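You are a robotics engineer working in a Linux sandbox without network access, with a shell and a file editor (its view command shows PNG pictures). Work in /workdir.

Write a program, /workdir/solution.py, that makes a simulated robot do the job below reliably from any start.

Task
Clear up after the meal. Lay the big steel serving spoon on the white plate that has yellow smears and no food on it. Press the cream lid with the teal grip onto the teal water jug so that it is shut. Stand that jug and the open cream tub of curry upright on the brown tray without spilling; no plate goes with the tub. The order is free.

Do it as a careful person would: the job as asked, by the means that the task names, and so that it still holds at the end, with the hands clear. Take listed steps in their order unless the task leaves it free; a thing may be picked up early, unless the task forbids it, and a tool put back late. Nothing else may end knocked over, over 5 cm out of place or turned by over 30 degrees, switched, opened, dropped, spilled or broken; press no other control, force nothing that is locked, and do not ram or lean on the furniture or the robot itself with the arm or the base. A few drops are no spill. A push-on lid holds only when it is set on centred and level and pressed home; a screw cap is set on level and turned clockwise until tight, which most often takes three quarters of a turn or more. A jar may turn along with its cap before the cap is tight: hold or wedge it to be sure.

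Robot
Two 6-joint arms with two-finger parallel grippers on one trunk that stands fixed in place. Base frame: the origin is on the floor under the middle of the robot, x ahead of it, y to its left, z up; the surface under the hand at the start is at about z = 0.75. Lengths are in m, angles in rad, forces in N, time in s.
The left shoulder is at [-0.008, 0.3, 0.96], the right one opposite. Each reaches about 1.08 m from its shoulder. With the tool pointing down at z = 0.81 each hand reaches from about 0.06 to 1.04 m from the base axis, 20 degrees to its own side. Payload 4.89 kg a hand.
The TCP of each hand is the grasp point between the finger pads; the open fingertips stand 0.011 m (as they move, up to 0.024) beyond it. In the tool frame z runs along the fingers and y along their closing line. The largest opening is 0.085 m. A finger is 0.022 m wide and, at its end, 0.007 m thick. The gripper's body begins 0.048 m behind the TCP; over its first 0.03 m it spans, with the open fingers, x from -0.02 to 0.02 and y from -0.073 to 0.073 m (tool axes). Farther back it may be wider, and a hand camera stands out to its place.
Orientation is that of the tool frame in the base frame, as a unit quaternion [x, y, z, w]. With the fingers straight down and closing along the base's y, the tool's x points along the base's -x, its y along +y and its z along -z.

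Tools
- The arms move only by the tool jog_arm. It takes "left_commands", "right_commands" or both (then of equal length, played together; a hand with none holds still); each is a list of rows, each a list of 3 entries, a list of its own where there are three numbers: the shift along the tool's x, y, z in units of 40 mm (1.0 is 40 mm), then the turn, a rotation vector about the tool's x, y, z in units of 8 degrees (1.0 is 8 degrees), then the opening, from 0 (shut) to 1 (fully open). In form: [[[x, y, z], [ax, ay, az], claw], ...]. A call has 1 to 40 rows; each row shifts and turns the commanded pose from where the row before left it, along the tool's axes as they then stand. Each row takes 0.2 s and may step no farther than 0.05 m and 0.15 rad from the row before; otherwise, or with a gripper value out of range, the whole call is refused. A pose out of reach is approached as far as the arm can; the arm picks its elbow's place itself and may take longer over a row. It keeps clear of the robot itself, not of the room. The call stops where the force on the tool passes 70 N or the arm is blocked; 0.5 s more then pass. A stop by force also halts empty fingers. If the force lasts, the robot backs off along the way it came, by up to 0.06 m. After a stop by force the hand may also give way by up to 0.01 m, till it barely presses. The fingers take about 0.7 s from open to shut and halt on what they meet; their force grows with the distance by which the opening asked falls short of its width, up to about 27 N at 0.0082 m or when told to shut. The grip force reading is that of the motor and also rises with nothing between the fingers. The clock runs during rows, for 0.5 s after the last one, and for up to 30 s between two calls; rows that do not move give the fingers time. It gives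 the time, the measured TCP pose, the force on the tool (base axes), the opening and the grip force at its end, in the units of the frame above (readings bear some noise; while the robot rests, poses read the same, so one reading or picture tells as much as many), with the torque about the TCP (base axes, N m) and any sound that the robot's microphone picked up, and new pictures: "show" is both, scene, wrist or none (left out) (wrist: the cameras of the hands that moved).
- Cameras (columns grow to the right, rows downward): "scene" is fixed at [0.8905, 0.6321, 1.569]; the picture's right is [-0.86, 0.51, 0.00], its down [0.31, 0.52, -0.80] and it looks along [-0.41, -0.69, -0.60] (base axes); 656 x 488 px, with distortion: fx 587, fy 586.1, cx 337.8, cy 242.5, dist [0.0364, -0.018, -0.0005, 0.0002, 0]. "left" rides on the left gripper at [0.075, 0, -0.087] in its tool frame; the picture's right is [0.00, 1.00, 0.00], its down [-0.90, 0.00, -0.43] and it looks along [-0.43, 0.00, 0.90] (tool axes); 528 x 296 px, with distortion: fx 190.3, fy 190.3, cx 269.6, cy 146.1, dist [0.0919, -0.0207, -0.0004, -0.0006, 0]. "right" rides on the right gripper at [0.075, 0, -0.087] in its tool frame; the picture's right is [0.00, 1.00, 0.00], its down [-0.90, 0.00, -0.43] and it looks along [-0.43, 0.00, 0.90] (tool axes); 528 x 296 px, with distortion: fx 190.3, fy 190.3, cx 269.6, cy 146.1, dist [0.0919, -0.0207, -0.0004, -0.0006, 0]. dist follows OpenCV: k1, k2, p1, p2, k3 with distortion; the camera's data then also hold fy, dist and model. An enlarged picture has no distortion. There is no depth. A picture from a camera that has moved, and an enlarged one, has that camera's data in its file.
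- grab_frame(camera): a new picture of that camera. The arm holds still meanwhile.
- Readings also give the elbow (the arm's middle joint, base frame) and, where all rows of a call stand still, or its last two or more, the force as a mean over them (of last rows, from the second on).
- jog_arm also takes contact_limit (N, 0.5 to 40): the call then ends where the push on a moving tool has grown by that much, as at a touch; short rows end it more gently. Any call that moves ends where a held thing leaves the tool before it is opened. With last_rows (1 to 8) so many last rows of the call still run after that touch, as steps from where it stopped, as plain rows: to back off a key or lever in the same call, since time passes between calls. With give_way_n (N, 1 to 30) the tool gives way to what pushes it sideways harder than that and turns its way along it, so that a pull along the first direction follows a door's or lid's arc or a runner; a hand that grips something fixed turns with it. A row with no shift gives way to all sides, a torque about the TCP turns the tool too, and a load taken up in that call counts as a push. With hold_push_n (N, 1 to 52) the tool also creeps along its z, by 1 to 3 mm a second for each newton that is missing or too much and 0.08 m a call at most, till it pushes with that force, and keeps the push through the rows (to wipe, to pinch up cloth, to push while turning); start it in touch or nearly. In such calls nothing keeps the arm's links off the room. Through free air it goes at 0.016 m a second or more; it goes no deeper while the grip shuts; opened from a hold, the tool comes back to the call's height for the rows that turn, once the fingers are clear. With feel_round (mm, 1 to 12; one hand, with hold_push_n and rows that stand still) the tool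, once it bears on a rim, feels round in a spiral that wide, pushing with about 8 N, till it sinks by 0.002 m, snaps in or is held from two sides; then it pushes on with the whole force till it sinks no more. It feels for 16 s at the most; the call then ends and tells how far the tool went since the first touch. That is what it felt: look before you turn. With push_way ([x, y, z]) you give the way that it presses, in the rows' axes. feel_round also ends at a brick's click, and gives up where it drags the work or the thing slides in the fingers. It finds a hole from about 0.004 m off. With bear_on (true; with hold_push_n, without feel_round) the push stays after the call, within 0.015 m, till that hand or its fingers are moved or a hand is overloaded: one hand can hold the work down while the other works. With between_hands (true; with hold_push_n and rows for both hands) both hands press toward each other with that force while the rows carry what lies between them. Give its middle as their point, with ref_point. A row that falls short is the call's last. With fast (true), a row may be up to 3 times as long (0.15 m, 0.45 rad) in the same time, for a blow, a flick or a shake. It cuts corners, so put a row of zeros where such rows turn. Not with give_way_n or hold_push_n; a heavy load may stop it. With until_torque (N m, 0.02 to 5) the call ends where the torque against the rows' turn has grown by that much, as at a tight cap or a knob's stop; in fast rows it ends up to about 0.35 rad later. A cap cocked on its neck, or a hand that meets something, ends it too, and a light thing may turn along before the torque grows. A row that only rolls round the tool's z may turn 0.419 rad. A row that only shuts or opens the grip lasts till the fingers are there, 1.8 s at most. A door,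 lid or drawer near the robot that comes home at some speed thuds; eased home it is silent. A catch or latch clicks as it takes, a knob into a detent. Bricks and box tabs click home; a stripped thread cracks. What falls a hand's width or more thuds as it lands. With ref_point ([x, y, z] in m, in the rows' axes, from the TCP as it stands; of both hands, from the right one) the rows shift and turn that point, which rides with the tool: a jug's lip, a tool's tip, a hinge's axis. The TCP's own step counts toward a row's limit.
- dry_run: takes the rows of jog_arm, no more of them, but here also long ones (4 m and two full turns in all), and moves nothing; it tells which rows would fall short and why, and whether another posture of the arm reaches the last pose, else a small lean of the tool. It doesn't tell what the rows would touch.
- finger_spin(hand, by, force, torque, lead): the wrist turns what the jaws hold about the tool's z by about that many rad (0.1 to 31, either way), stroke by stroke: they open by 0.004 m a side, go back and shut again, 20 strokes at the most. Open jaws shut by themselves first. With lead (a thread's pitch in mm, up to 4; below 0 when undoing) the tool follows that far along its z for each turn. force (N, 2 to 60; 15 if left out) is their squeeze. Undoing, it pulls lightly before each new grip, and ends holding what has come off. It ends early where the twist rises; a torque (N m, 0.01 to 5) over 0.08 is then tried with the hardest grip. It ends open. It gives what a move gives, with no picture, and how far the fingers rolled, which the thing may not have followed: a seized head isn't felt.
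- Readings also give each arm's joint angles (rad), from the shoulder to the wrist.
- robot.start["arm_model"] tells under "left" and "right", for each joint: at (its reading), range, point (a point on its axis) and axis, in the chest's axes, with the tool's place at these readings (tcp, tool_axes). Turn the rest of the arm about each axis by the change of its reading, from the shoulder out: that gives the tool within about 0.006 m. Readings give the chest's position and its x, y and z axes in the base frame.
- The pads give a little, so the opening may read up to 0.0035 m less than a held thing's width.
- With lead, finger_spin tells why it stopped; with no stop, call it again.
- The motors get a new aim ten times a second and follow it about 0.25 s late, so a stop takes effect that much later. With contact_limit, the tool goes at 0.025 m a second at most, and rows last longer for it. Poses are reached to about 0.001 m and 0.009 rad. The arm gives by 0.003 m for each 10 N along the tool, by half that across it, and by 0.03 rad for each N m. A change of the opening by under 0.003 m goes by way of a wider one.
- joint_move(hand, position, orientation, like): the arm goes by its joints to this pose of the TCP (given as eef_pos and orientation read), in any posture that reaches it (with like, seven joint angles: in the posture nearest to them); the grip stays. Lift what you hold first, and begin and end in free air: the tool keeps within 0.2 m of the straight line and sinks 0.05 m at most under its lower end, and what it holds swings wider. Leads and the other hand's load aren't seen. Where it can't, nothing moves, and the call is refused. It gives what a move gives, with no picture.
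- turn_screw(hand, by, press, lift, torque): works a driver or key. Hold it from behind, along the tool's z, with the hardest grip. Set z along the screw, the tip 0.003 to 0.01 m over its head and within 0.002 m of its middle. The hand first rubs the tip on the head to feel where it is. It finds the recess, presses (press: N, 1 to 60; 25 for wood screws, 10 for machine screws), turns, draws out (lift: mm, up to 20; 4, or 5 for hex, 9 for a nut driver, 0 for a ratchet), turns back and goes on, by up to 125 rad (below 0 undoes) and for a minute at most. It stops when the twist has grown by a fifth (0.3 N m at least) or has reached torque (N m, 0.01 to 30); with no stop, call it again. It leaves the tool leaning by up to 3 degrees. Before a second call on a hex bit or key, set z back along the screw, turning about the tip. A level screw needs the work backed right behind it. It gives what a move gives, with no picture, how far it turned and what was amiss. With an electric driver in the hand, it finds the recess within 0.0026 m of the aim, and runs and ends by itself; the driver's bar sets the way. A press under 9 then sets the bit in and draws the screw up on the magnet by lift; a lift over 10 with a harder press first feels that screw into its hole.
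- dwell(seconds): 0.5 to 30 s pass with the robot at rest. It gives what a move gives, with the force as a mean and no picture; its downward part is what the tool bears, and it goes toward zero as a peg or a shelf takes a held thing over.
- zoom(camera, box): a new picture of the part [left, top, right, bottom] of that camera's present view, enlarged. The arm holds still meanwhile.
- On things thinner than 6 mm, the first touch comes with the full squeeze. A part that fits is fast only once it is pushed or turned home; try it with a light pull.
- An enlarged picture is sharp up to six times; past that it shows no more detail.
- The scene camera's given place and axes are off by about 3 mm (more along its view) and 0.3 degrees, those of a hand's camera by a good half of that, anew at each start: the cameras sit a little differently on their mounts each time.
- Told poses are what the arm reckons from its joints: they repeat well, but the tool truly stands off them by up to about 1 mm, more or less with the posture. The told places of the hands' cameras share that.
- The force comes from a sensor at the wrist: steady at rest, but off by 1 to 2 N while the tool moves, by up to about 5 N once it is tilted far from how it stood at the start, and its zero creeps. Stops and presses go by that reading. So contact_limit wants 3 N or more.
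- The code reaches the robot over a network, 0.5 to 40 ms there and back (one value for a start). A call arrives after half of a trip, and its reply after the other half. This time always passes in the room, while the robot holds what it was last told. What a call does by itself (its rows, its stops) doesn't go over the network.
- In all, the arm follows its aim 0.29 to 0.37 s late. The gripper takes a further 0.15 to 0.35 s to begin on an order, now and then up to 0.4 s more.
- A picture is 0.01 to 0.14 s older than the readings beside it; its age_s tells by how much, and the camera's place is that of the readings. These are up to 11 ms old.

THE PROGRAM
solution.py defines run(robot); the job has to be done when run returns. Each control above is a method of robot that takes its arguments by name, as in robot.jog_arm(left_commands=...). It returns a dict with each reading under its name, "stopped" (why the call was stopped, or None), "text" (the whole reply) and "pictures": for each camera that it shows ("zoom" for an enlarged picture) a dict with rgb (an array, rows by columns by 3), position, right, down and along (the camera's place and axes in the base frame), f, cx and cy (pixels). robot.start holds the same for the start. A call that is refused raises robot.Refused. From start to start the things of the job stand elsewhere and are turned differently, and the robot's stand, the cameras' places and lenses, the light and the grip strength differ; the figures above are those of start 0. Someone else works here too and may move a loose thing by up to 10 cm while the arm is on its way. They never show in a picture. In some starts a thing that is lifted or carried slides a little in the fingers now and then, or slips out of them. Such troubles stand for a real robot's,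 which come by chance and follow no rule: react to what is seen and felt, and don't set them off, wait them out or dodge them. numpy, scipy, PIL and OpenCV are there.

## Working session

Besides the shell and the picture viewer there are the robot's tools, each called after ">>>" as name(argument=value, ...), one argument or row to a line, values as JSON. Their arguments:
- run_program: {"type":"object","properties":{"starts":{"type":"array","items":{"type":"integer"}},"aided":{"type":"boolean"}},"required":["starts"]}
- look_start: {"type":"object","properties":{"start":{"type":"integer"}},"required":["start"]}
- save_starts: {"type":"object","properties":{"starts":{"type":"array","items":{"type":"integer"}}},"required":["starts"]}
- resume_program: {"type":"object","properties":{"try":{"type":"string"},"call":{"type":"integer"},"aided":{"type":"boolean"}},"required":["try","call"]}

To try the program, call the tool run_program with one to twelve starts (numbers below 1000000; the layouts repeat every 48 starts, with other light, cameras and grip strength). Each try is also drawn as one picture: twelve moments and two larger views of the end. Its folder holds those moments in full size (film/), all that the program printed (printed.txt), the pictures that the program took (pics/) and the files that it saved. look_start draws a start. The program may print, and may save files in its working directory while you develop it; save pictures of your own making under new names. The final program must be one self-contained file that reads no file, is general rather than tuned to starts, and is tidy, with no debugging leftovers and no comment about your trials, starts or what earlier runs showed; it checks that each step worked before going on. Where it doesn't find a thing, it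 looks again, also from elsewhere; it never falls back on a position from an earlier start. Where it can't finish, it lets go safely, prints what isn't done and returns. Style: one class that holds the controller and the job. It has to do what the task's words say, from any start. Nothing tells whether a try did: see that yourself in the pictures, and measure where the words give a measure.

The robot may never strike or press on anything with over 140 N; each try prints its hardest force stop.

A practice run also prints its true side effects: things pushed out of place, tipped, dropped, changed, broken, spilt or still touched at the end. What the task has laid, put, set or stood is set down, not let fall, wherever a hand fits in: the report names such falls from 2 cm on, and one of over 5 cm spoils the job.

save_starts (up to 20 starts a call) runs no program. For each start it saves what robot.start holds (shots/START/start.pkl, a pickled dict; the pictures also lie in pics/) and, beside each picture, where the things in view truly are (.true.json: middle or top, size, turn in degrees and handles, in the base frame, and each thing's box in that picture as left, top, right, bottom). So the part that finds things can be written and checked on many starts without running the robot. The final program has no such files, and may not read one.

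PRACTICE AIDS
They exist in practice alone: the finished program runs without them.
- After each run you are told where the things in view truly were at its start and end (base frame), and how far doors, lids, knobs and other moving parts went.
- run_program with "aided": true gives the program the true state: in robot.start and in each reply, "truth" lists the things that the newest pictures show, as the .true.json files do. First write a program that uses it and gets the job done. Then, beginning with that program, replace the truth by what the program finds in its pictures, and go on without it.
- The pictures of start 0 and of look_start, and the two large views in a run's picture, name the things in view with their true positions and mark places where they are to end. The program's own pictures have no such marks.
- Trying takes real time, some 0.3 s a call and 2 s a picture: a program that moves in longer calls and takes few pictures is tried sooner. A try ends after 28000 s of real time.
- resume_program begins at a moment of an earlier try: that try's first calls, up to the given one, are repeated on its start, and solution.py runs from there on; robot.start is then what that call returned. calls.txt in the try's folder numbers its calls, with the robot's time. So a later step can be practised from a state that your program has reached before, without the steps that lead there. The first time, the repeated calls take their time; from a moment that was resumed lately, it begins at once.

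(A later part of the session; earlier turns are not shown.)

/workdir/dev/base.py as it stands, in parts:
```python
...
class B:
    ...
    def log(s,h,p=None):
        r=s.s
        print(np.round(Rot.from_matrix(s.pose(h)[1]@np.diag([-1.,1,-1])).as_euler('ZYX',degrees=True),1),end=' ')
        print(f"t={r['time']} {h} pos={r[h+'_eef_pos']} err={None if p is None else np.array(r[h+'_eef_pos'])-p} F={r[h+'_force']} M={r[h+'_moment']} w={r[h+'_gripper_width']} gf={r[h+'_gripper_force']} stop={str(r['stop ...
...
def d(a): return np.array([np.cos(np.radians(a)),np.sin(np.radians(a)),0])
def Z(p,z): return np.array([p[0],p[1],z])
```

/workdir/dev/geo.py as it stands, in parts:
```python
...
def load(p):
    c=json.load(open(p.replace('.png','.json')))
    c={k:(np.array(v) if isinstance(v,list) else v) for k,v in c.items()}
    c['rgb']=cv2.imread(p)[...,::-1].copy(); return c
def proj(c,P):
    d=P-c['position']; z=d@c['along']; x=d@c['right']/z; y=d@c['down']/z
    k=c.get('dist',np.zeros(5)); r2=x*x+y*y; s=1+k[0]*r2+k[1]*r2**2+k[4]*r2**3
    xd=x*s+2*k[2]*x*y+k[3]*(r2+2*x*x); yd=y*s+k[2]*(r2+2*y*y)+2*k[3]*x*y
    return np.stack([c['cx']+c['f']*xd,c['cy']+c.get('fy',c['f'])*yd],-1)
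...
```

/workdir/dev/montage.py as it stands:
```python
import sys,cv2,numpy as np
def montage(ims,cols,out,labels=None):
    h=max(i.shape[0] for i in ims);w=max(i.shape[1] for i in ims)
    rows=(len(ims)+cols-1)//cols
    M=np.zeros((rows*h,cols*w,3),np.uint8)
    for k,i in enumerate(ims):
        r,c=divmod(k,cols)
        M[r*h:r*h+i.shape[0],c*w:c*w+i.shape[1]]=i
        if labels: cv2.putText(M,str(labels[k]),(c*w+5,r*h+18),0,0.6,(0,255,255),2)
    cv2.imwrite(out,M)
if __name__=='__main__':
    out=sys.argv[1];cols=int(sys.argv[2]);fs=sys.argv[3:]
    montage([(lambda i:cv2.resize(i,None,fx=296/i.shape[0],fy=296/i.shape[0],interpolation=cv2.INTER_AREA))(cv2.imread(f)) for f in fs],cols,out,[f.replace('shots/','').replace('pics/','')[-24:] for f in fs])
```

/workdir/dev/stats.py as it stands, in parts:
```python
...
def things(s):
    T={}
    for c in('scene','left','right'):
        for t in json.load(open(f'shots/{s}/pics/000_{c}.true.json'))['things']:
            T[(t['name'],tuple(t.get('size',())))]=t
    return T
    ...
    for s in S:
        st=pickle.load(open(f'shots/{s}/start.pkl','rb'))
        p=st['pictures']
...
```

>>> run_program(
  starts=[0,1,3,5,7,10],
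  aided=true,
)

```text
start 0: the program ran to its end; ended at 121 s after 90 calls; force stops 0; side effects: none; picture: runs/006_start0/film.png
truly, at the start (base frame, m): serving spoon middle [0.717, -0.157, 0.78], turned -125.0 degrees; curry plate middle [0.296, -0.217, 0.764], turned -50.0 degrees; water jug middle [0.46, -0.314, 0.859], turned 28.0 degrees; canteen tray middle [0.514, 0.174, 0.761], turned 179.0 degrees; food tub middle [0.749, -0.345, 0.788], turned -52.0 degrees; jug lid middle [0.551, -0.47, 0.997], turned 2.0 degrees; water jug middle [0.529, -0.471, 0.869], turned 2.0 degrees; jug lid middle [0.47, -0.106, 0.764], turned -90.0 degrees; potato piece middle [0.726, -0.347, 0.777], turned -128.0 degrees; chicken piece middle [0.756, -0.366, 0.776], turned -28.0 degrees; toothpick holder middle [0.279, -0.061, 0.764], turned -46.0 degrees; chicken piece middle [0.758, -0.328, 0.777], turned -50.0 degrees; chicken scrap middle [0.63, -0.132, 0.765], turned -117.0 degrees; underplate middle [0.752, -0.341, 0.764], turned -70.0 degrees; chicken bone middle [0.645, -0.139, 0.766], turned -142.0 degrees; holder cap middle [0.255, -0.084, 0.764], turned -49.0 degrees
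truly, at the end (base frame, m): serving spoon middle [0.318, -0.253, 0.77], turned -60.0 degrees; curry plate middle [0.296, -0.217, 0.764], turned -50.0 degrees; water jug middle [0.429, 0.15, 0.863], turned 32.0 degrees; canteen tray middle [0.514, 0.174, 0.761], turned 179.0 degrees; food tub middle [0.621, 0.133, 0.787], turned 100.0 degrees; yoghurt plate middle [0.296, -0.405, 0.764], turned -15.0 degrees; holder cap middle [0.255, -0.084, 0.764], turned -49.0 degrees; toothpick holder middle [0.279, -0.061, 0.764], turned -46.0 degrees; jug lid middle [0.551, -0.47, 0.997], turned 2.0 degrees; water jug middle [0.529, -0.471, 0.869], turned 2.0 degrees; chicken scrap middle [0.63, -0.132, 0.765], turned -117.0 degrees; chicken bone middle [0.645, -0.139, 0.766], turned -142.0 degrees; chicken scrap middle [0.651, -0.159, 0.767], turned -70.0 degrees; flatbread piece middle [0.665, -0.142, 0.758]; chicken scrap middle [0.672, -0.145, 0.765], turned -105.0 degrees; bread plate middle [0.675, -0.155, 0.764], turned -80.0 degrees
TUB
  MOVED 6.0 ('chicken scrap', 0.026) [0.63, -0.132, 0.765] -117.0 -> [0.651, -0.159, 0.767] -70.0 6 tcp [0.7492, -0.345, 1.0976]
  MOVED 9.6 ('chicken scrap', 0.026) [0.651, -0.159, 0.767] -70.0 -> [0.63, -0.132, 0.765] -117.0 9 tcp [0.8088, -0.299, 0.8687]
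  held 15.5 food tub [ 0.0007 -0.0489  0.0516  0.    ] 0.0028 23.1 [0.7961, -0.3089, 0.875]
  held 23.6 food tub [ 0.0018 -0.0485  0.0579  0.    ] 0.0032 22.3 [0.5549, 0.1245, 0.8738]
  MOVED 23.6 ('chicken scrap', 0.026) [0.63, -0.132, 0.765] -117.0 -> [0.651, -0.159, 0.767] -70.0 6 tcp [0.5549, 0.1245, 0.8738]
JUG
  MOVED 36.2 ('chicken scrap', 0.026) [0.651, -0.159, 0.767] -70.0 -> [0.63, -0.132, 0.765] -117.0 9 tcp [0.4669, -0.3087, 1.1011]
  MOVED 39.0 ('chicken scrap', 0.026) [0.63, -0.132, 0.765] -117.0 -> [0.651, -0.159, 0.767] -70.0 6 tcp [0.4359, -0.244, 1.01]
  held 46.0 water jug [ 0.0093 -0.0696  0.0986  0.    ] 0.0048 24.8 [0.4358, -0.2436, 1.0054]
  held 49.0 water jug [ 0.008  -0.0691  0.1061  0.    ] 0.0048 24.6 [0.4187, -0.013, 1.0036]
  held 52.0 water jug [ 0.0083 -0.0698  0.1087  0.    ] 0.0048 25.1 [0.3995, 0.2188, 1.0042]
LID
  held 74.3 jug lid [-0.0161 -0.0013  0.0168  0.    ] 0.008 26.7 [0.4702, -0.0919, 1.0509]
  held 78.1 jug lid [-0.0158 -0.0021  0.0226  0.001 ] 0.008 27.1 [0.4379, 0.1555, 1.0496]
  MOVED 78.1 ('chicken scrap', 0.026) [0.651, -0.159, 0.767] -70.0 -> [0.63, -0.132, 0.765] -117.0 9 tcp [0.4379, 0.1555, 1.0496]
  MOVED 81.6 ('chicken scrap', 0.026) [0.63, -0.132, 0.765] -117.0 -> [0.651, -0.159, 0.767] -70.0 6 tcp [0.4369, 0.1557, 0.9977]
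  ! 83.2 [0.4366, 0.1557, 0.9961] 0.008 None ['heard: snap']
  err 86.9 [ 0.0015  0.0004 -0.01  ]
SPOON
  MOVED 97.5 ('chicken scrap', 0.026) [0.651, -0.159, 0.767] -70.0 -> [0.63, -0.132, 0.765] -117.0 9 tcp [0.7174, -0.1583, 1.0996]
  z 0.7947
  held 106.8 serving spoon [ 0.0096 -0.0003  0.0154  0.002 ] 0.0099 27.0 [0.7223, -0.1489, 0.8303]
  held 110.5 serving spoon [0.0093 0.0001 0.0149 0.005 ] 0.0099 26.8 [0.3106, -0.2403, 0.8286]
  MOVED 110.5 ('chicken scrap', 0.026) [0.63, -0.132, 0.765] -117.0 -> [0.651, -0.159, 0.767] -70.0 6 tcp [0.3106, -0.2403, 0.8286]
  z 0.7839
{'name': 'serving spoon', 'centre': [0.318, -0.253, 0.77], 'size': [0.208, 0.055, 0.011], 'yaw': -60.0, 'tilt': 6, 'foot_top_z': [0.753, 0.787]} [ 0.296 -0.217  0.764]

start 1: the program ran to its end; ended at 123 s after 90 calls; force stops 0; side effects: none; picture: runs/006_start1/film.png
truly, at the start (base frame, m): serving spoon middle [0.767, -0.107, 0.78], turned -125.0 degrees; curry plate middle [0.346, -0.167, 0.764], turned -50.0 degrees; water jug middle [0.51, -0.264, 0.859], turned 28.0 degrees; canteen tray middle [0.558, 0.251, 0.761], turned -178.0 degrees; food tub middle [0.799, -0.295, 0.788], turned -52.0 degrees; jug lid middle [0.601, -0.42, 0.997], turned 2.0 degrees; water jug middle [0.579, -0.421, 0.869], turned 2.0 degrees; jug lid middle [0.52, -0.056, 0.764], turned -90.0 degrees; chicken scrap middle [0.68, -0.082, 0.765], turned -117.0 degrees; chicken bone middle [0.695, -0.089, 0.766], turned -142.0 degrees; chicken scrap middle [0.701, -0.109, 0.767], turned -70.0 degrees; chicken scrap middle [0.722, -0.095, 0.765], turned -105.0 degrees; flatbread piece middle [0.715, -0.092, 0.758]; toothpick holder middle [0.329, -0.011, 0.764], turned -46.0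 degrees; bread plate middle [0.725, -0.105, 0.764], turned -80.0 degrees; holder cap middle [0.305, -0.034, 0.764], turned -49.0 degrees
truly, at the end (base frame, m): serving spoon middle [0.368, -0.202, 0.77], turned -60.0 degrees; curry plate middle [0.346, -0.167, 0.764], turned -50.0 degrees; water jug middle [0.473, 0.228, 0.863], turned 30.0 degrees; canteen tray middle [0.558, 0.251, 0.761], turned -178.0 degrees; food tub middle [0.661, 0.211, 0.787], turned 100.0 degrees; yoghurt plate middle [0.346, -0.355, 0.764], turned -15.0 degrees; holder cap middle [0.305, -0.034, 0.764], turned -49.0 degrees; toothpick holder middle [0.329, -0.011, 0.764], turned -46.0 degrees; jug lid middle [0.601, -0.42, 0.997], turned 2.0 degrees; water jug middle [0.579, -0.421, 0.869], turned 2.0 degrees; chicken scrap middle [0.68, -0.082, 0.765], turned -117.0 degrees; chicken bone middle [0.695, -0.089, 0.766], turned -142.0 degrees; chicken scrap middle [0.701, -0.109, 0.767], turned -70.0 degrees; flatbread piece middle [0.715, -0.092, 0.758]; chicken scrap middle [0.722, -0.095, 0.765], turned -105.0 degrees; bread plate middle [0.725, -0.105, 0.764], turned -80.0 degrees
TUB
  MOVED 9.6 ('chicken scrap', 0.026) [0.701, -0.109, 0.767] -70.0 -> [0.68, -0.082, 0.765] -117.0 9 tcp [0.8585, -0.248, 0.8695]
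  held 15.5 food tub [-0.0001 -0.0481  0.0514  0.    ] 0.0029 31.1 [0.8459, -0.2584, 0.8758]
  MOVED 23.6 ('chicken scrap', 0.026) [0.68, -0.082, 0.765] -117.0 -> [0.701, -0.109, 0.767] -70.0 6 tcp [0.5994, 0.2008, 0.8759]
  MOVED 33.3 ('chicken scrap', 0.026) [0.701, -0.109, 0.767] -70.0 -> [0.68, -0.082, 0.765] -117.0 9 tcp [0.5999, 0.2013, 1.0995]
JUG
  MOVED 39.2 ('chicken scrap', 0.026) [0.68, -0.082, 0.765] -117.0 -> [0.701, -0.109, 0.767] -70.0 6 tcp [0.4859, -0.1939, 1.0094]
  held 45.6 water jug [ 0.0083 -0.0693  0.0992  0.    ] 0.0049 33.1 [0.4856, -0.1937, 1.0044]
LID
  held 75.4 jug lid [-0.0161 -0.0014  0.0171  0.    ] 0.0079 34.8 [0.5192, -0.0408, 1.0501]
  MOVED 80.2 ('chicken scrap', 0.026) [0.701, -0.109, 0.767] -70.0 -> [0.68, -0.082, 0.765] -117.0 9 tcp [0.482, 0.2333, 1.0105]
  ! 84.8 [0.4812, 0.2329, 0.9916] 0.0079 None ['heard: snap']
  err 88.5 [ 0.0008 -0.0001 -0.0095]
SPOON
  MOVED 95.0 ('chicken scrap', 0.026) [0.68, -0.082, 0.765] -117.0 -> [0.701, -0.109, 0.767] -70.0 6 tcp [0.3462, -0.167, 1.0009]
  MOVED 99.1 ('chicken scrap', 0.026) [0.701, -0.109, 0.767] -70.0 -> [0.68, -0.082, 0.765] -117.0 9 tcp [0.7667, -0.1064, 1.1008]
  z 0.7956
  held 108.4 serving spoon [ 0.0098 -0.0008  0.0156  0.003 ] 0.0101 34.4 [0.7729, -0.0996, 0.8296]
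  MOVED 112.0 ('chicken scrap', 0.026) [0.68, -0.082, 0.765] -117.0 -> [0.701, -0.109, 0.767] -70.0 6 tcp [0.3608, -0.1918, 0.8325]
  held 118.2 serving spoon [ 0.0097 -0.0006  0.0159  0.006 ] 0.0101 34.3 [0.3616, -0.1923, 0.7846]
  z 0.7846
{'name': 'serving spoon', 'centre': [0.368, -0.202, 0.77], 'size': [0.208, 0.055, 0.011], 'yaw': -60.0, 'tilt': 6, 'foot_top_z': [0.753, 0.787]} [ 0.346 -0.167  0.764]

start 3: the program ran to its end; ended at 125 s after 90 calls; force stops 0; side effects: none; picture: runs/006_start3/film.png
truly, at the start (base frame, m): serving spoon middle [0.717, -0.107, 0.78], turned -125.0 degrees; curry plate middle [0.296, -0.167, 0.764], turned -50.0 degrees; water jug middle [0.46, -0.264, 0.859], turned 28.0 degrees; canteen tray middle [0.568, 0.219, 0.761], turned 0.0 degrees; food tub middle [0.749, -0.295, 0.788], turned -52.0 degrees; jug lid middle [0.551, -0.42, 0.997], turned 2.0 degrees; water jug middle [0.529, -0.421, 0.869], turned 2.0 degrees; potato piece middle [0.726, -0.297, 0.777], turned -128.0 degrees
truly, at the end (base frame, m): serving spoon middle [0.317, -0.202, 0.77], turned -59.0 degrees; curry plate middle [0.296, -0.167, 0.764], turned -50.0 degrees; water jug middle [0.481, 0.195, 0.863], turned 31.0 degrees; canteen tray middle [0.568, 0.219, 0.761], turned 0.0 degrees; food tub middle [0.672, 0.179, 0.787], turned 100.0 degrees; yoghurt plate middle [0.296, -0.355, 0.764], turned -15.0 degrees; holder cap middle [0.255, -0.034, 0.764], turned -49.0 degrees; toothpick holder middle [0.279, -0.011, 0.764], turned -46.0 degrees; jug lid middle [0.551, -0.42, 0.997], turned 2.0 degrees; water jug middle [0.529, -0.421, 0.869], turned 2.0 degrees; chicken scrap middle [0.63, -0.082, 0.765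], turned -117.0 degrees; chicken bone middle [0.645, -0.089, 0.766], turned -142.0 degrees; chicken scrap middle [0.651, -0.109, 0.767], turned -70.0 degrees; flatbread piece middle [0.665, -0.092, 0.758]; chicken scrap middle [0.672, -0.095, 0.765], turned -105.0 degrees; bread plate middle [0.675, -0.105, 0.764], turned -80.0 degrees
TUB
  MOVED 9.6 ('chicken scrap', 0.026) [0.651, -0.109, 0.767] -70.0 -> [0.63, -0.082, 0.765] -117.0 9 tcp [0.8088, -0.2494, 0.8701]
  held 16.6 food tub [-0.0006 -0.0484  0.0511  0.    ] 0.0029 22.9 [0.7958, -0.2591, 0.8756]
  MOVED 25.0 ('chicken scrap', 0.026) [0.63, -0.082, 0.765] -117.0 -> [0.651, -0.109, 0.767] -70.0 6 tcp [0.6084, 0.1678, 0.8758]
JUG
  MOVED 38.1 ('chicken scrap', 0.026) [0.651, -0.109, 0.767] -70.0 -> [0.63, -0.082, 0.765] -117.0 9 tcp [0.469, -0.2587, 1.1005]
  MOVED 41.0 ('chicken scrap', 0.026) [0.63, -0.082, 0.765] -117.0 -> [0.651, -0.109, 0.767] -70.0 6 tcp [0.4358, -0.1942, 1.0101]
  held 47.5 water jug [ 0.0088 -0.069   0.0991  0.    ] 0.0048 24.9 [0.4348, -0.1941, 1.0047]
  MOVED 58.3 ('chicken scrap', 0.026) [0.651, -0.109, 0.767] -70.0 -> [0.63, -0.082, 0.765] -117.0 9 tcp [0.4534, 0.2633, 0.9592]
LID
  MOVED 67.0 ('chicken scrap', 0.026) [0.63, -0.082, 0.765] -117.0 -> [0.651, -0.109, 0.767] -70.0 6 tcp [0.4706, -0.0411, 1.0981]
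  held 76.8 jug lid [-0.0154 -0.0009  0.0173  0.    ] 0.008 26.9 [0.4679, -0.0406, 1.0493]
  MOVED 80.7 ('chicken scrap', 0.026) [0.651, -0.109, 0.767] -70.0 -> [0.63, -0.082, 0.765] -117.0 9 tcp [0.4892, 0.2007, 1.0508]
  MOVED 82.1 ('chicken scrap', 0.026) [0.63, -0.082, 0.765] -117.0 -> [0.651, -0.109, 0.767] -70.0 6 tcp [0.4895, 0.2009, 1.01]
  ! 86.9 [0.4891, 0.2005, 0.9911] 0.008 None ['heard: snap']
  err 90.7 [ 0.0007  0.0001 -0.0098]
SPOON
  MOVED 101.9 ('chicken scrap', 0.026) [0.651, -0.109, 0.767] -70.0 -> [0.63, -0.082, 0.765] -117.0 9 tcp [0.7171, -0.1079, 1.0979]
  z 0.7955
  held 111.0 serving spoon [ 0.0101 -0.0002  0.0158  0.002 ] 0.0099 26.8 [0.7227, -0.0987, 0.8298]
  held 114.6 serving spoon [ 0.0095 -0.0006  0.0159  0.005 ] 0.0099 27.2 [0.3109, -0.1913, 0.8296]
  MOVED 114.6 ('chicken scrap', 0.026) [0.63, -0.082, 0.765] -117.0 -> [0.651, -0.109, 0.767] -70.0 6 tcp [0.3109, -0.1913, 0.8296]
  z 0.7842
{'name': 'serving spoon', 'centre': [0.317, -0.202, 0.77], 'size': [0.208, 0.055, 0.011], 'yaw': -59.0, 'tilt': 6, 'foot_top_z': [0.753, 0.787]} [ 0.296 -0.167  0.764]

start 5: the program ran to its end; ended at 120 s after 90 calls; force stops 0; side effects: none; picture: runs/006_start5/film.png
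truly, at the start (base frame, m): serving spoon middle [0.717, -0.057, 0.78], turned -125.0 degrees; curry plate middle [0.296, -0.117, 0.764], turned -50.0 degrees; water jug middle [0.46, -0.214, 0.859], turned 28.0 degrees; canteen tray middle [0.498, 0.342, 0.761], turned -179.0 degrees; food tub middle [0.749, -0.245, 0.788], turned -52.0 degrees; jug lid middle [0.551, -0.37, 0.997], turned 2.0 degrees; water jug middle [0.529, -0.371, 0.869], turned 2.0 degrees; potato piece middle [0.726, -0.247, 0.777], turned -128.0 degrees; yoghurt plate middle [0.296, -0.305, 0.764], turned -15.0 degrees; chicken scrap middle [0.651, -0.059, 0.767], turned -70.0 degrees; jug lid middle [0.47, -0.006, 0.764], turned -90.0 degrees; chicken piece middle [0.756, -0.266, 0.776], turned -28.0 degrees; chicken piece middle [0.758, -0.228, 0.777], turned -50.0 degrees; chicken scrap middle [0.63, -0.032, 0.765], turned -117.0 degrees; chicken bone middle [0.645, -0.039, 0.766], turned -142.0 degrees; underplate middle [0.752, -0.241, 0.764], turned -70.0 degrees
truly, at the end (base frame, m): serving spoon middle [0.317, -0.154, 0.77], turned -60.0 degrees; curry plate middle [0.296, -0.117, 0.764], turned -50.0 degrees; water jug middle [0.412, 0.318, 0.863], turned 30.0 degrees; canteen tray middle [0.498, 0.342, 0.761], turned -179.0 degrees; food tub middle [0.604, 0.303, 0.787], turned 100.0 degrees; yoghurt plate middle [0.296, -0.305, 0.764], turned -15.0 degrees; holder cap middle [0.255, 0.016, 0.764], turned -49.0 degrees; toothpick holder middle [0.279, 0.039, 0.764], turned -46.0 degrees; jug lid middle [0.551, -0.37, 0.997], turned 2.0 degrees; water jug middle [0.529, -0.371, 0.869], turned 2.0 degrees; jug lid middle [0.433, 0.33, 0.974], turned 30.0 degrees; chicken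 scrap middle [0.63, -0.032, 0.765], turned -117.0 degrees; chicken bone middle [0.645, -0.039, 0.766], turned -142.0 degrees; chicken scrap middle [0.651, -0.059, 0.767], turned -70.0 degrees; flatbread piece middle [0.665, -0.042, 0.758]; chicken scrap middle [0.672, -0.045, 0.765], turned -105.0 degrees
TUB
  MOVED 5.0 ('chicken scrap', 0.026) [0.63, -0.032, 0.765] -117.0 -> [0.651, -0.059, 0.767] -70.0 6 tcp [0.7493, -0.2449, 1.0993]
  MOVED 8.4 ('chicken scrap', 0.026) [0.651, -0.059, 0.767] -70.0 -> [0.63, -0.032, 0.765] -117.0 9 tcp [0.8082, -0.1985, 0.8694]
  held 14.2 food tub [-0.     -0.0484  0.0517  0.001 ] 0.0029 21.9 [0.7962, -0.209, 0.8758]
  held 18.0 food tub [-0.0008 -0.0475  0.0602  0.001 ] 0.0032 22.5 [0.7204, -0.0998, 0.8748]
  MOVED 23.0 ('chicken scrap', 0.026) [0.63, -0.032, 0.765] -117.0 -> [0.651, -0.059, 0.767] -70.0 6 tcp [0.5381, 0.2915, 0.8736]
  err 31.8 [-0.0042 -0.0018 -0.0316]
JUG
  MOVED 36.0 ('chicken scrap', 0.026) [0.651, -0.059, 0.767] -70.0 -> [0.63, -0.032, 0.765] -117.0 9 tcp [0.4714, -0.2086, 1.1]
  MOVED 38.9 ('chicken scrap', 0.026) [0.63, -0.032, 0.765] -117.0 -> [0.651, -0.059, 0.767] -70.0 6 tcp [0.435, -0.1445, 1.0095]
  held 45.5 water jug [ 0.0087 -0.0689  0.0984  0.    ] 0.0047 24.2 [0.4352, -0.1434, 1.005]
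  err 59.1 [-0.0002 -0.0028 -0.0838]
LID
  held 74.3 jug lid [-0.0157 -0.0014  0.021   0.001 ] 0.008 25.8 [0.4704, 0.0076, 1.0501]
  ! 82.8 [0.4196, 0.3223, 0.9951] 0.008 None ['heard: snap']
  err 86.4 [-0.0001  0.0011 -0.0118]
SPOON
  MOVED 97.5 ('chicken scrap', 0.026) [0.651, -0.059, 0.767] -70.0 -> [0.63, -0.032, 0.765] -117.0 9 tcp [0.7173, -0.0583, 1.098]
  z 0.7951
  held 106.3 serving spoon [0.0102 0.0003 0.015  0.003 ] 0.0097 25.8 [0.7221, -0.0488, 0.829]
  MOVED 110.1 ('chicken scrap', 0.026) [0.63, -0.032, 0.765] -117.0 -> [0.651, -0.059, 0.767] -70.0 6 tcp [0.311, -0.1444, 0.8303]
  held 115.9 serving spoon [0.0108 0.0004 0.0155 0.006 ] 0.0097 26.0 [0.3111, -0.1429, 0.7841]
  z 0.7841
{'name': 'serving spoon', 'centre': [0.317, -0.154, 0.77], 'size': [0.208, 0.055, 0.011], 'yaw': -60.0, 'tilt': 6, 'foot_top_z': [0.753, 0.788]} [ 0.296 -0.117  0.764]

start 7: the program ran to its end; ended at 126 s after 90 calls; force stops 0; side effects: none; picture: runs/006_start7/film.png
truly, at the start (base frame, m): serving spoon middle [0.767, -0.057, 0.78], turned -125.0 degrees; curry plate middle [0.346, -0.117, 0.764], turned -50.0 degrees; water jug middle [0.51, -0.214, 0.859], turned 28.0 degrees; canteen tray middle [0.49, 0.31, 0.761], turned -168.0 degrees; food tub middle [0.799, -0.245, 0.788], turned -52.0 degrees; jug lid middle [0.601, -0.37, 0.997], turned 2.0 degrees; water jug middle [0.579, -0.371, 0.869], turned 2.0 degrees; potato piece middle [0.776, -0.247, 0.777], turned -128.0 degrees; jug lid middle [0.52, -0.006, 0.764], turned -90.0 degrees; toothpick holder middle [0.329, 0.039, 0.764], turned -46.0 degrees
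truly, at the end (base frame, m): serving spoon middle [0.368, -0.154, 0.77], turned -59.0 degrees; curry plate middle [0.346, -0.117, 0.764], turned -50.0 degrees; water jug middle [0.404, 0.288, 0.863], turned 31.0 degrees; canteen tray middle [0.49, 0.31, 0.761], turned -168.0 degrees; food tub middle [0.595, 0.268, 0.787], turned 100.0 degrees; yoghurt plate middle [0.346, -0.305, 0.764], turned -15.0 degrees; holder cap middle [0.305, 0.016, 0.764], turned -49.0 degrees; toothpick holder middle [0.329, 0.039, 0.764], turned -46.0 degrees; jug lid middle [0.601, -0.37, 0.997], turned 2.0 degrees; water jug middle [0.579, -0.371, 0.869], turned 2.0 degrees; chicken scrap middle [0.68, -0.032, 0.765], turned -117.0 degrees; jug lid middle [0.428, 0.303, 0.978], turned 31.0 degrees; chicken bone middle [0.695, -0.039, 0.766], turned -142.0 degrees; chicken scrap middle [0.701, -0.059, 0.767], turned -70.0 degrees; flatbread piece middle [0.715, -0.042, 0.758]; chicken scrap middle [0.722, -0.045, 0.765], turned -105.0 degrees
TUB
  MOVED 9.2 ('chicken scrap', 0.026) [0.701, -0.059, 0.767] -70.0 -> [0.68, -0.032, 0.765] -117.0 9 tcp [0.8578, -0.1981, 0.8693]
  held 15.5 food tub [ 0.0012 -0.0484  0.0518  0.    ] 0.0027 22.8 [0.8461, -0.2082, 0.875]
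  MOVED 24.6 ('chicken scrap', 0.026) [0.68, -0.032, 0.765] -117.0 -> [0.701, -0.059, 0.767] -70.0 6 tcp [0.5293, 0.2588, 0.872]
  err 24.6 [-0.0026 -0.001  -0.003 ]
JUG
  MOVED 37.5 ('chicken scrap', 0.026) [0.701, -0.059, 0.767] -70.0 -> [0.68, -0.032, 0.765] -117.0 9 tcp [0.5209, -0.2096, 1.1002]
  MOVED 40.5 ('chicken scrap', 0.026) [0.68, -0.032, 0.765] -117.0 -> [0.701, -0.059, 0.767] -70.0 6 tcp [0.4844, -0.1443, 1.0106]
  held 46.8 water jug [ 0.0078 -0.0694  0.0987  0.001 ] 0.0048 25.1 [0.4851, -0.1441, 1.0051]
  err 60.7 [-0.0008 -0.0008 -0.0125]
LID
  held 76.8 jug lid [-0.0168 -0.0006  0.0177  0.001 ] 0.008 26.7 [0.5193, 0.0088, 1.0497]
  err 90.0 [ 0.0013 -0.0013 -0.0108]
SPOON
  MOVED 101.2 ('chicken scrap', 0.026) [0.701, -0.059, 0.767] -70.0 -> [0.68, -0.032, 0.765] -117.0 9 tcp [0.7671, -0.0571, 1.1004]
  z 0.7948
  held 111.0 serving spoon [ 0.01   -0.0008  0.0154  0.002 ] 0.0095 27.1 [0.772, -0.0483, 0.8304]
  held 114.7 serving spoon [ 0.0105 -0.0009  0.0157  0.005 ] 0.0095 26.8 [0.3621, -0.1448, 0.8313]
  MOVED 114.7 ('chicken scrap', 0.026) [0.68, -0.032, 0.765] -117.0 -> [0.701, -0.059, 0.767] -70.0 6 tcp [0.3621, -0.1448, 0.8313]
  z 0.7842
{'name': 'serving spoon', 'centre': [0.368, -0.154, 0.77], 'size': [0.208, 0.055, 0.011], 'yaw': -59.0, 'tilt': 6, 'foot_top_z': [0.753, 0.788]} [ 0.346 -0.117  0.764]

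start 10: the program ran to its end; ended at 127 s after 90 calls; force stops 0; side effects: none; picture: runs/006_start10/film.png
truly, at the start (base frame, m): serving spoon middle [0.767, -0.107, 0.78], turned -125.0 degrees; curry plate middle [0.346, -0.167, 0.764], turned -50.0 degrees; water jug middle [0.51, -0.264, 0.859], turned 28.0 degrees; canteen tray middle [0.558, 0.261, 0.761], turned -175.0 degrees; food tub middle [0.799, -0.295, 0.788], turned -52.0 degrees; jug lid middle [0.601, -0.42, 0.997], turned 2.0 degrees; water jug middle [0.579, -0.421, 0.869], turned 2.0 degrees; jug lid middle [0.52, -0.056, 0.764], turned -90.0 degrees; potato piece middle [0.777, -0.297, 0.777], turned -128.0 degrees; chicken piece middle [0.806, -0.316, 0.776], turned -28.0 degrees; chicken scrap middle [0.68, -0.082, 0.765], turned -117.0 degrees; chicken bone middle [0.695, -0.089, 0.766], turned -142.0 degrees; chicken piece middle [0.808, -0.278, 0.777], turned -50.0 degrees; underplate middle [0.802, -0.291, 0.764], turned -70.0 degrees; chicken scrap middle [0.722, -0.095, 0.765], turned -105.0 degrees; chicken scrap middle [0.701, -0.109, 0.767], turned -70.0 degrees
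truly, at the end (base frame, m): serving spoon middle [0.367, -0.203, 0.77], turned -59.0 degrees; curry plate middle [0.346, -0.167, 0.764], turned -50.0 degrees; water jug middle [0.471, 0.238, 0.863], turned 30.0 degrees; canteen tray middle [0.558, 0.261, 0.761], turned -175.0 degrees; food tub middle [0.662, 0.221, 0.787], turned 100.0 degrees; yoghurt plate middle [0.346, -0.355, 0.764], turned -15.0 degrees; holder cap middle [0.305, -0.034, 0.764], turned -49.0 degrees; toothpick holder middle [0.329, -0.011, 0.764], turned -46.0 degrees; jug lid middle [0.601, -0.42, 0.997], turned 2.0 degrees; water jug middle [0.579, -0.421, 0.869], turned 2.0 degrees; chicken scrap middle [0.68, -0.082, 0.765], turned -117.0 degrees; chicken bone middle [0.695, -0.089, 0.766], turned -142.0 degrees; chicken scrap middle [0.701, -0.109, 0.767], turned -70.0 degrees; flatbread piece middle [0.715, -0.092, 0.758]; chicken scrap middle [0.722, -0.095, 0.765], turned -105.0 degrees; bread plate middle [0.725, -0.105, 0.764], turned -80.0 degrees
TUB
  MOVED 9.7 ('chicken scrap', 0.026) [0.701, -0.109, 0.767] -70.0 -> [0.68, -0.082, 0.765] -117.0 9 tcp [0.8587, -0.2488, 0.8698]
  held 16.7 food tub [-0.     -0.0489  0.0507  0.    ] 0.0027 21.2 [0.8454, -0.2583, 0.8749]
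  MOVED 24.9 ('chicken scrap', 0.026) [0.68, -0.082, 0.765] -117.0 -> [0.701, -0.109, 0.767] -70.0 6 tcp [0.5997, 0.2106, 0.873]
JUG
  MOVED 38.8 ('chicken scrap', 0.026) [0.701, -0.109, 0.767] -70.0 -> [0.68, -0.082, 0.765] -117.0 9 tcp [0.52, -0.2597, 1.1007]
  MOVED 41.6 ('chicken scrap', 0.026) [0.68, -0.082, 0.765] -117.0 -> [0.701, -0.109, 0.767] -70.0 6 tcp [0.4854, -0.194, 1.0099]
  held 48.1 water jug [ 0.009  -0.0698  0.0986  0.    ] 0.0048 22.5 [0.4852, -0.194, 1.0049]
  held 60.5 water jug [ 0.0092 -0.0678  0.0984  0.    ] 0.0428 0.1 [0.444, 0.3046, 0.9585]
LID
  held 78.4 jug lid [-0.0153 -0.0007  0.0171  0.    ] 0.008 24.6 [0.5196, -0.0407, 1.0511]
  MOVED 86.4 ('chicken scrap', 0.026) [0.701, -0.109, 0.767] -70.0 -> [0.68, -0.082, 0.765] -117.0 9 tcp [0.4797, 0.2425, 0.9917]
  ! 88.1 [0.4793, 0.2423, 0.9904] 0.008 None ['heard: snap']
  err 92.2 [ 0.0008  0.0006 -0.0103]
SPOON
  MOVED 98.9 ('chicken scrap', 0.026) [0.68, -0.082, 0.765] -117.0 -> [0.701, -0.109, 0.767] -70.0 6 tcp [0.3454, -0.166, 0.9996]
  MOVED 103.1 ('chicken scrap', 0.026) [0.701, -0.109, 0.767] -70.0 -> [0.68, -0.082, 0.765] -117.0 9 tcp [0.7672, -0.1059, 1.0977]
  z 0.7951
  held 112.7 serving spoon [0.0092 0.0003 0.0149 0.003 ] 0.0101 24.9 [0.7724, -0.0986, 0.8299]
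  MOVED 116.3 ('chicken scrap', 0.026) [0.68, -0.082, 0.765] -117.0 -> [0.701, -0.109, 0.767] -70.0 6 tcp [0.3608, -0.1944, 0.831]
  held 122.3 serving spoon [ 0.009  -0.0008  0.0158  0.006 ] 0.0101 24.5 [0.3609, -0.1929, 0.7845]
  z 0.7845
{'name': 'serving spoon', 'centre': [0.367, -0.203, 0.77], 'size': [0.208, 0.055, 0.011], 'yaw': -59.0, 'tilt': 6, 'foot_top_z': [0.753, 0.787]} [ 0.346 -0.167  0.764]
```

```bash
cd /workdir && ls runs/006_start10 && cat > dev/ds.py <<'E'
import pickle,glob,sys,cv2,numpy as np
sys.path.insert(0,'/workdir/dev')
from montage import montage
def data(pat='006_*'):
    for f in sorted(glob.glob(f'/workdir/runs/{pat}/data.pkl')):
        for e in pickle.load(open(f,'rb')): yield (f.split('/')[-2],)+tuple(e)
if __name__=='__main__':
    E=[e for e in data(sys.argv[1]) if (e[1] in sys.argv[2:] and e[2]!='scene')]
    montage([e[3]['rgb'][...,::-1] for e in E],3,'/workdir/view/a.png',[e[0][4:]+e[1] for e in E])
E
python3 dev/ds.py 006_start10 survey left tub_held jug_held jug2 lid_held shut survey2 spoon_z spoon_held spoon_done_z plate_z lid_z
```

```text
calls.txt
data.pkl
film
film.png
pics
printed.txt
solution.py
```

View /workdir/view/a.png

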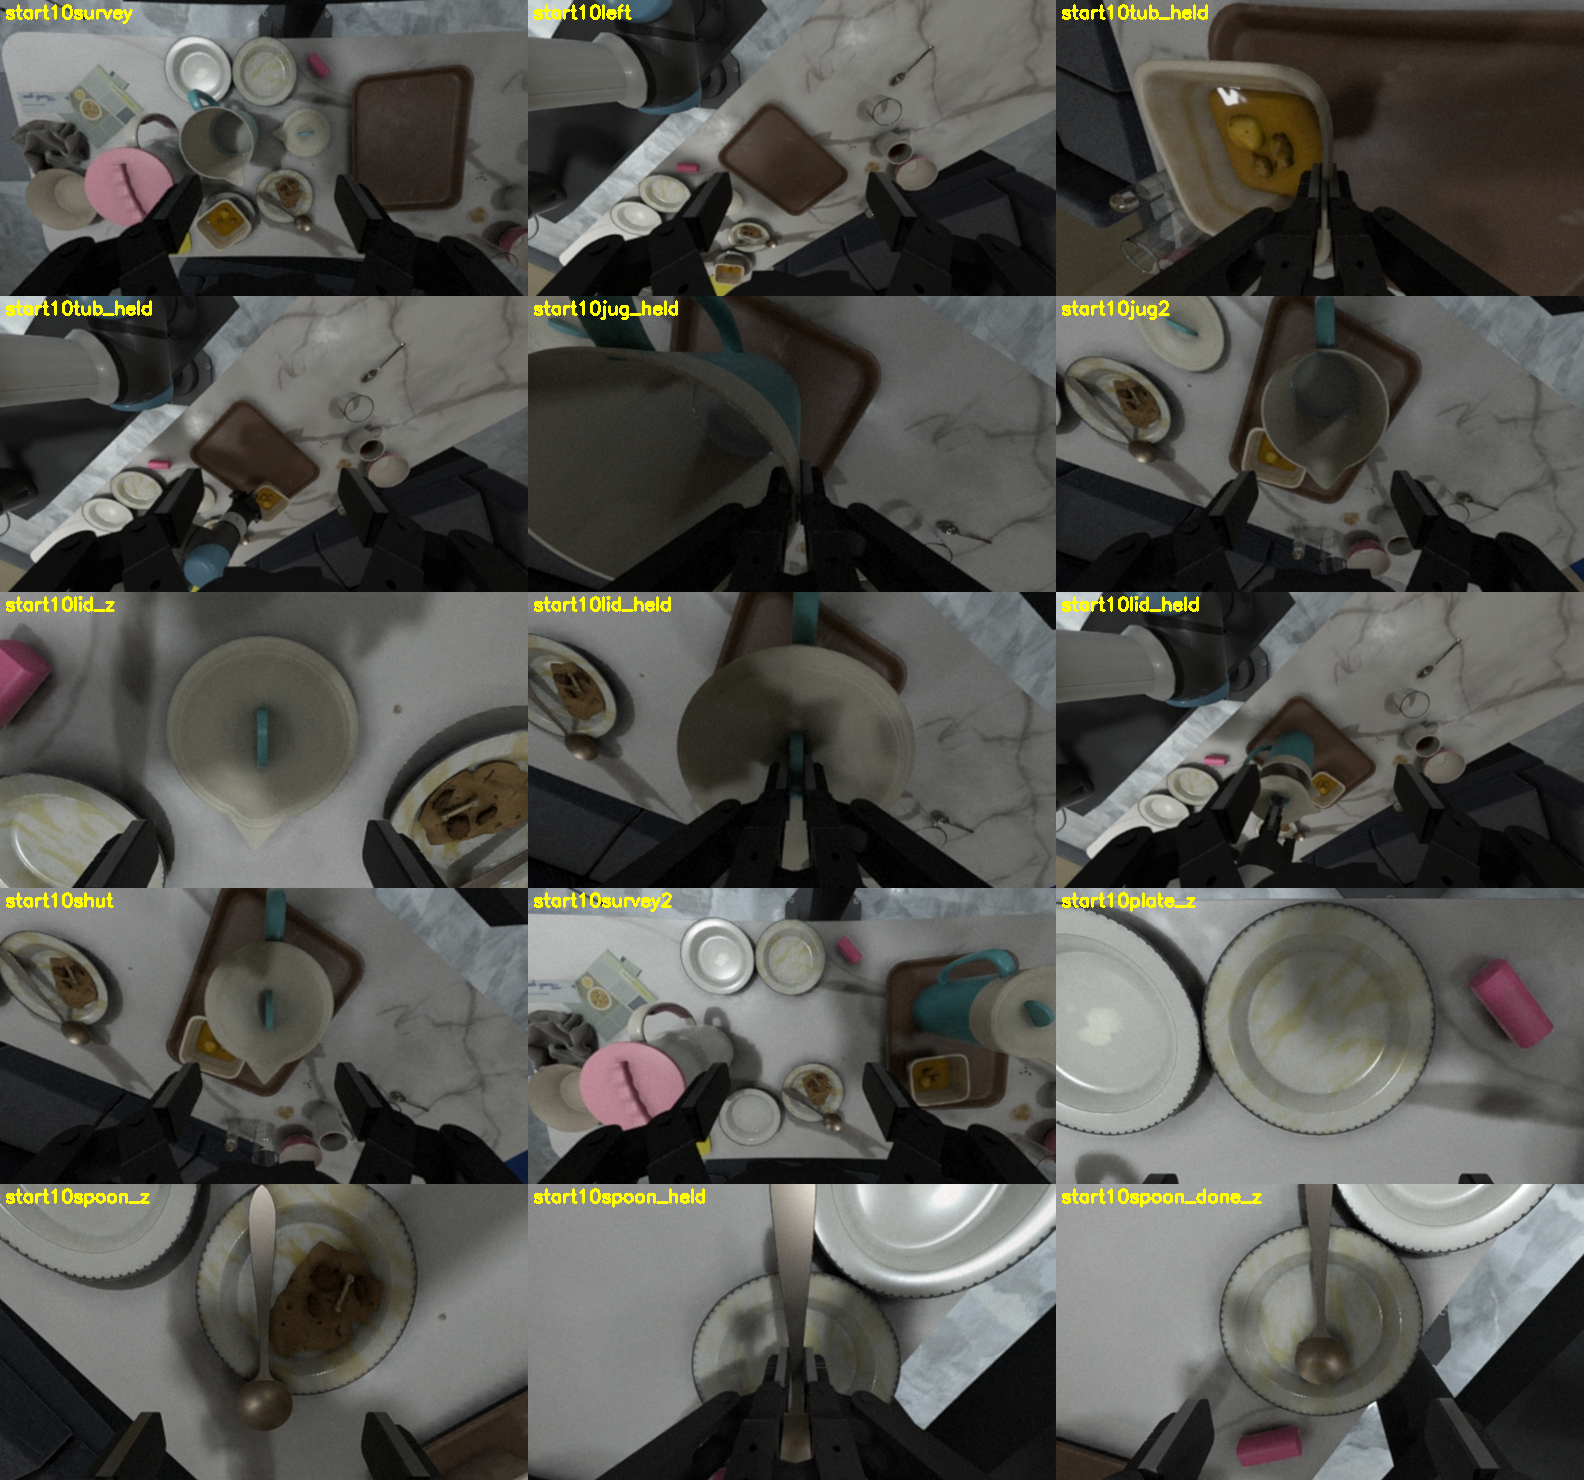

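```bash
cd /workdir && cat > dev/col.py <<'E'
import sys; sys.path.insert(0,'dev')
from ds import *; from geo import proj; from stats import things
from base import d,Z
def chroma(rgb):
    L=np.log(cv2.GaussianBlur(rgb.astype(np.float32),(0,0),1)+4)
    c=np.dstack([L[...,0]-L[...,1],L[...,1]-L[...,2]]); v=L[...,1]
    m=(v>np.percentile(v,60))&(np.abs(c).max(-1)<0.3)
    w=np.median(c[m],0); return np.dstack([c-w,v-np.median(v[m])]),w
A={}
def add(n,C,pic,P):
    u=proj(pic,np.array(P)); H,W=C.shape[:2]
    if 0<=u[0]<W-1 and 0<=u[1]<H-1: A.setdefault(n,[]).append(C[int(u[1]+.5),int(u[0]+.5)])
def do(pic,T,names,pre):
    C,w=chroma(pic['rgb']); A.setdefault(pre+'wb',[]).append(np.r_[w,0])
    for (n,s),t in T.items():
        if not s: continue
        s=s if np.isscalar(s) else s[0]; c=np.array(t['centre']); 
        if n not in names: continue
        if n=='canteen tray':
            for o in([0,0,0],[-.1,.05,0],[-.1,-.08,0]): add(pre+'tray',C,pic,c+o)
        if n=='food tub': add(pre+'curry',C,pic,Z(c+.025*d(t['yaw']+50),0.78))
        if n=='jug lid': add(pre+('grip' if s>.17 else 'pink'),C,pic,Z(c-0.0155*d(t['yaw']),0.775) if s>.17 else Z(c+[0,.04,0],.99))
        if n=='water jug' and s<.235:
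            if pre=='s_': add(pre+'body',C,pic,Z(c,0.77))
            else: add(pre+'handle',C,pic,Z(c-0.08*d(t['yaw']),0.953))
        if n=='serving spoon': add(pre+'bowl',C,pic,c-0.085*d(t['yaw'])); add(pre+'bowl',C,pic,c-0.06*d(t['yaw'])); add(pre+'stem',C,pic,c+0.04*d(t['yaw'])); add(pre+'bread',C,pic,c+[-0.025,0.035,-0.02])
for s in range(20):
    do(pickle.load(open(f'shots/{s}/start.pkl','rb'))['pictures']['scene'],things(s),['canteen tray','food tub','jug lid','water jug','serving spoon'],'s_')
for run,tag,cam,pic,T,st in data():
    n={'survey':['canteen tray','food tub','jug lid','water jug','serving spoon'],'tub':['food tub'],'jug':['water jug'],'jug2':['water jug'],'lid':['jug lid'],'spoon':['serving spoon'],'left':['canteen tray']}.get(tag.replace('_z',''))
    if n: do(pic,T,n,'h_')
np.set_printoptions(precision=2,suppress=True)
for k,v in sorted(A.items()):
    v=np.array(v); print(k,len(v),*[np.percentile(v[:,i],[0,15,50,85,100]) for i in range(3)])
E
python3 dev/col.py
```

```text
h_bowl 36 [0.1  0.12 0.14 0.18 0.2 ] [0.14 0.17 0.2  0.34 0.42] [-1.13 -1.05 -0.91 -0.74 -0.53]
h_bread 18 [0.22 0.23 0.24 0.26 0.29] [0.39 0.42 0.46 0.49 0.53] [-1.29 -1.25 -1.15 -0.85 -0.76]
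h_curry 18 [0.32 0.33 0.34 0.36 0.36] [1.11 1.19 1.24 2.07 2.15] [-1.13 -1.09 -0.92 -0.68 -0.65]
h_grip 17 [-0.42 -0.41 -0.35 -0.22 -0.19] [-0.03 -0.02 -0.01  0.01  0.03] [-0.7  -0.54 -0.48 -0.31 -0.13]
h_handle 30 [-0.49 -0.47 -0.44 -0.37 -0.23] [-0.05 -0.04 -0.03 -0.02 -0.01] [-0.63 -0.55 -0.42 -0.    0.24]
h_pink 6 [0.   0.23 0.3  0.32 0.33] [-0.11 -0.11 -0.1  -0.07 -0.  ] [-1.41 -0.42 -0.04  0.    0.  ]
h_stem 18 [0.05 0.06 0.07 0.08 0.09] [0.05 0.06 0.09 0.11 0.13] [-1.08 -1.02 -0.74 -0.66 -0.45]
h_tray 36 [0.11 0.14 0.17 0.2  0.22] [0.05 0.09 0.11 0.14 0.21] [-1.07 -1.03 -0.88 -0.68 -0.49]
h_wb 72 [-0.02 -0.    0.01  0.05  0.07] [-0.03  0.    0.05  0.09  0.12] [0. 0. 0. 0. 0.]
s_body 20 [-0.51 -0.45 -0.42 -0.05  0.33] [-0.1  -0.01  0.03  0.05  0.13] [-1.33 -1.25 -1.14 -0.84  0.07]
s_bowl 40 [0.07 0.09 0.12 0.15 0.18] [0.11 0.13 0.17 0.24 0.27] [-1.44 -1.03 -0.72 -0.46 -0.02]
s_bread 20 [0.22 0.23 0.24 0.26 0.29] [0.4  0.42 0.46 0.5  0.56] [-1.45 -1.38 -0.93 -0.8  -0.66]
s_curry 20 [0.   0.28 0.34 0.35 0.37] [0.02 0.93 1.81 2.14 2.78] [-0.93 -0.75 -0.68 -0.56  0.48]
s_grip 15 [-0.38 -0.36 -0.32 -0.23  0.03] [-0.02  0.03  0.04  0.07  0.13] [-1.26 -1.05 -0.63 -0.58 -0.08]
s_pink 20 [0.28 0.3  0.33 0.37 0.41] [-0.12 -0.11 -0.09 -0.03 -0.02] [-1.02 -0.85 -0.1  -0.01  0.12]
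s_stem 20 [0.03 0.05 0.08 0.1  0.12] [0.06 0.07 0.1  0.16 0.2 ] [-1.18 -1.1  -0.82 -0.26 -0.1 ]
s_tray 60 [0.13 0.19 0.21 0.24 0.27] [0.08 0.15 0.17 0.2  0.23] [-1.18 -1.1  -1.03 -0.89 -0.74]
s_wb 20 [-0.06 -0.02  0.01  0.05  0.07] [-0.04 -0.01  0.04  0.08  0.11] [0. 0. 0. 0. 0.]
```

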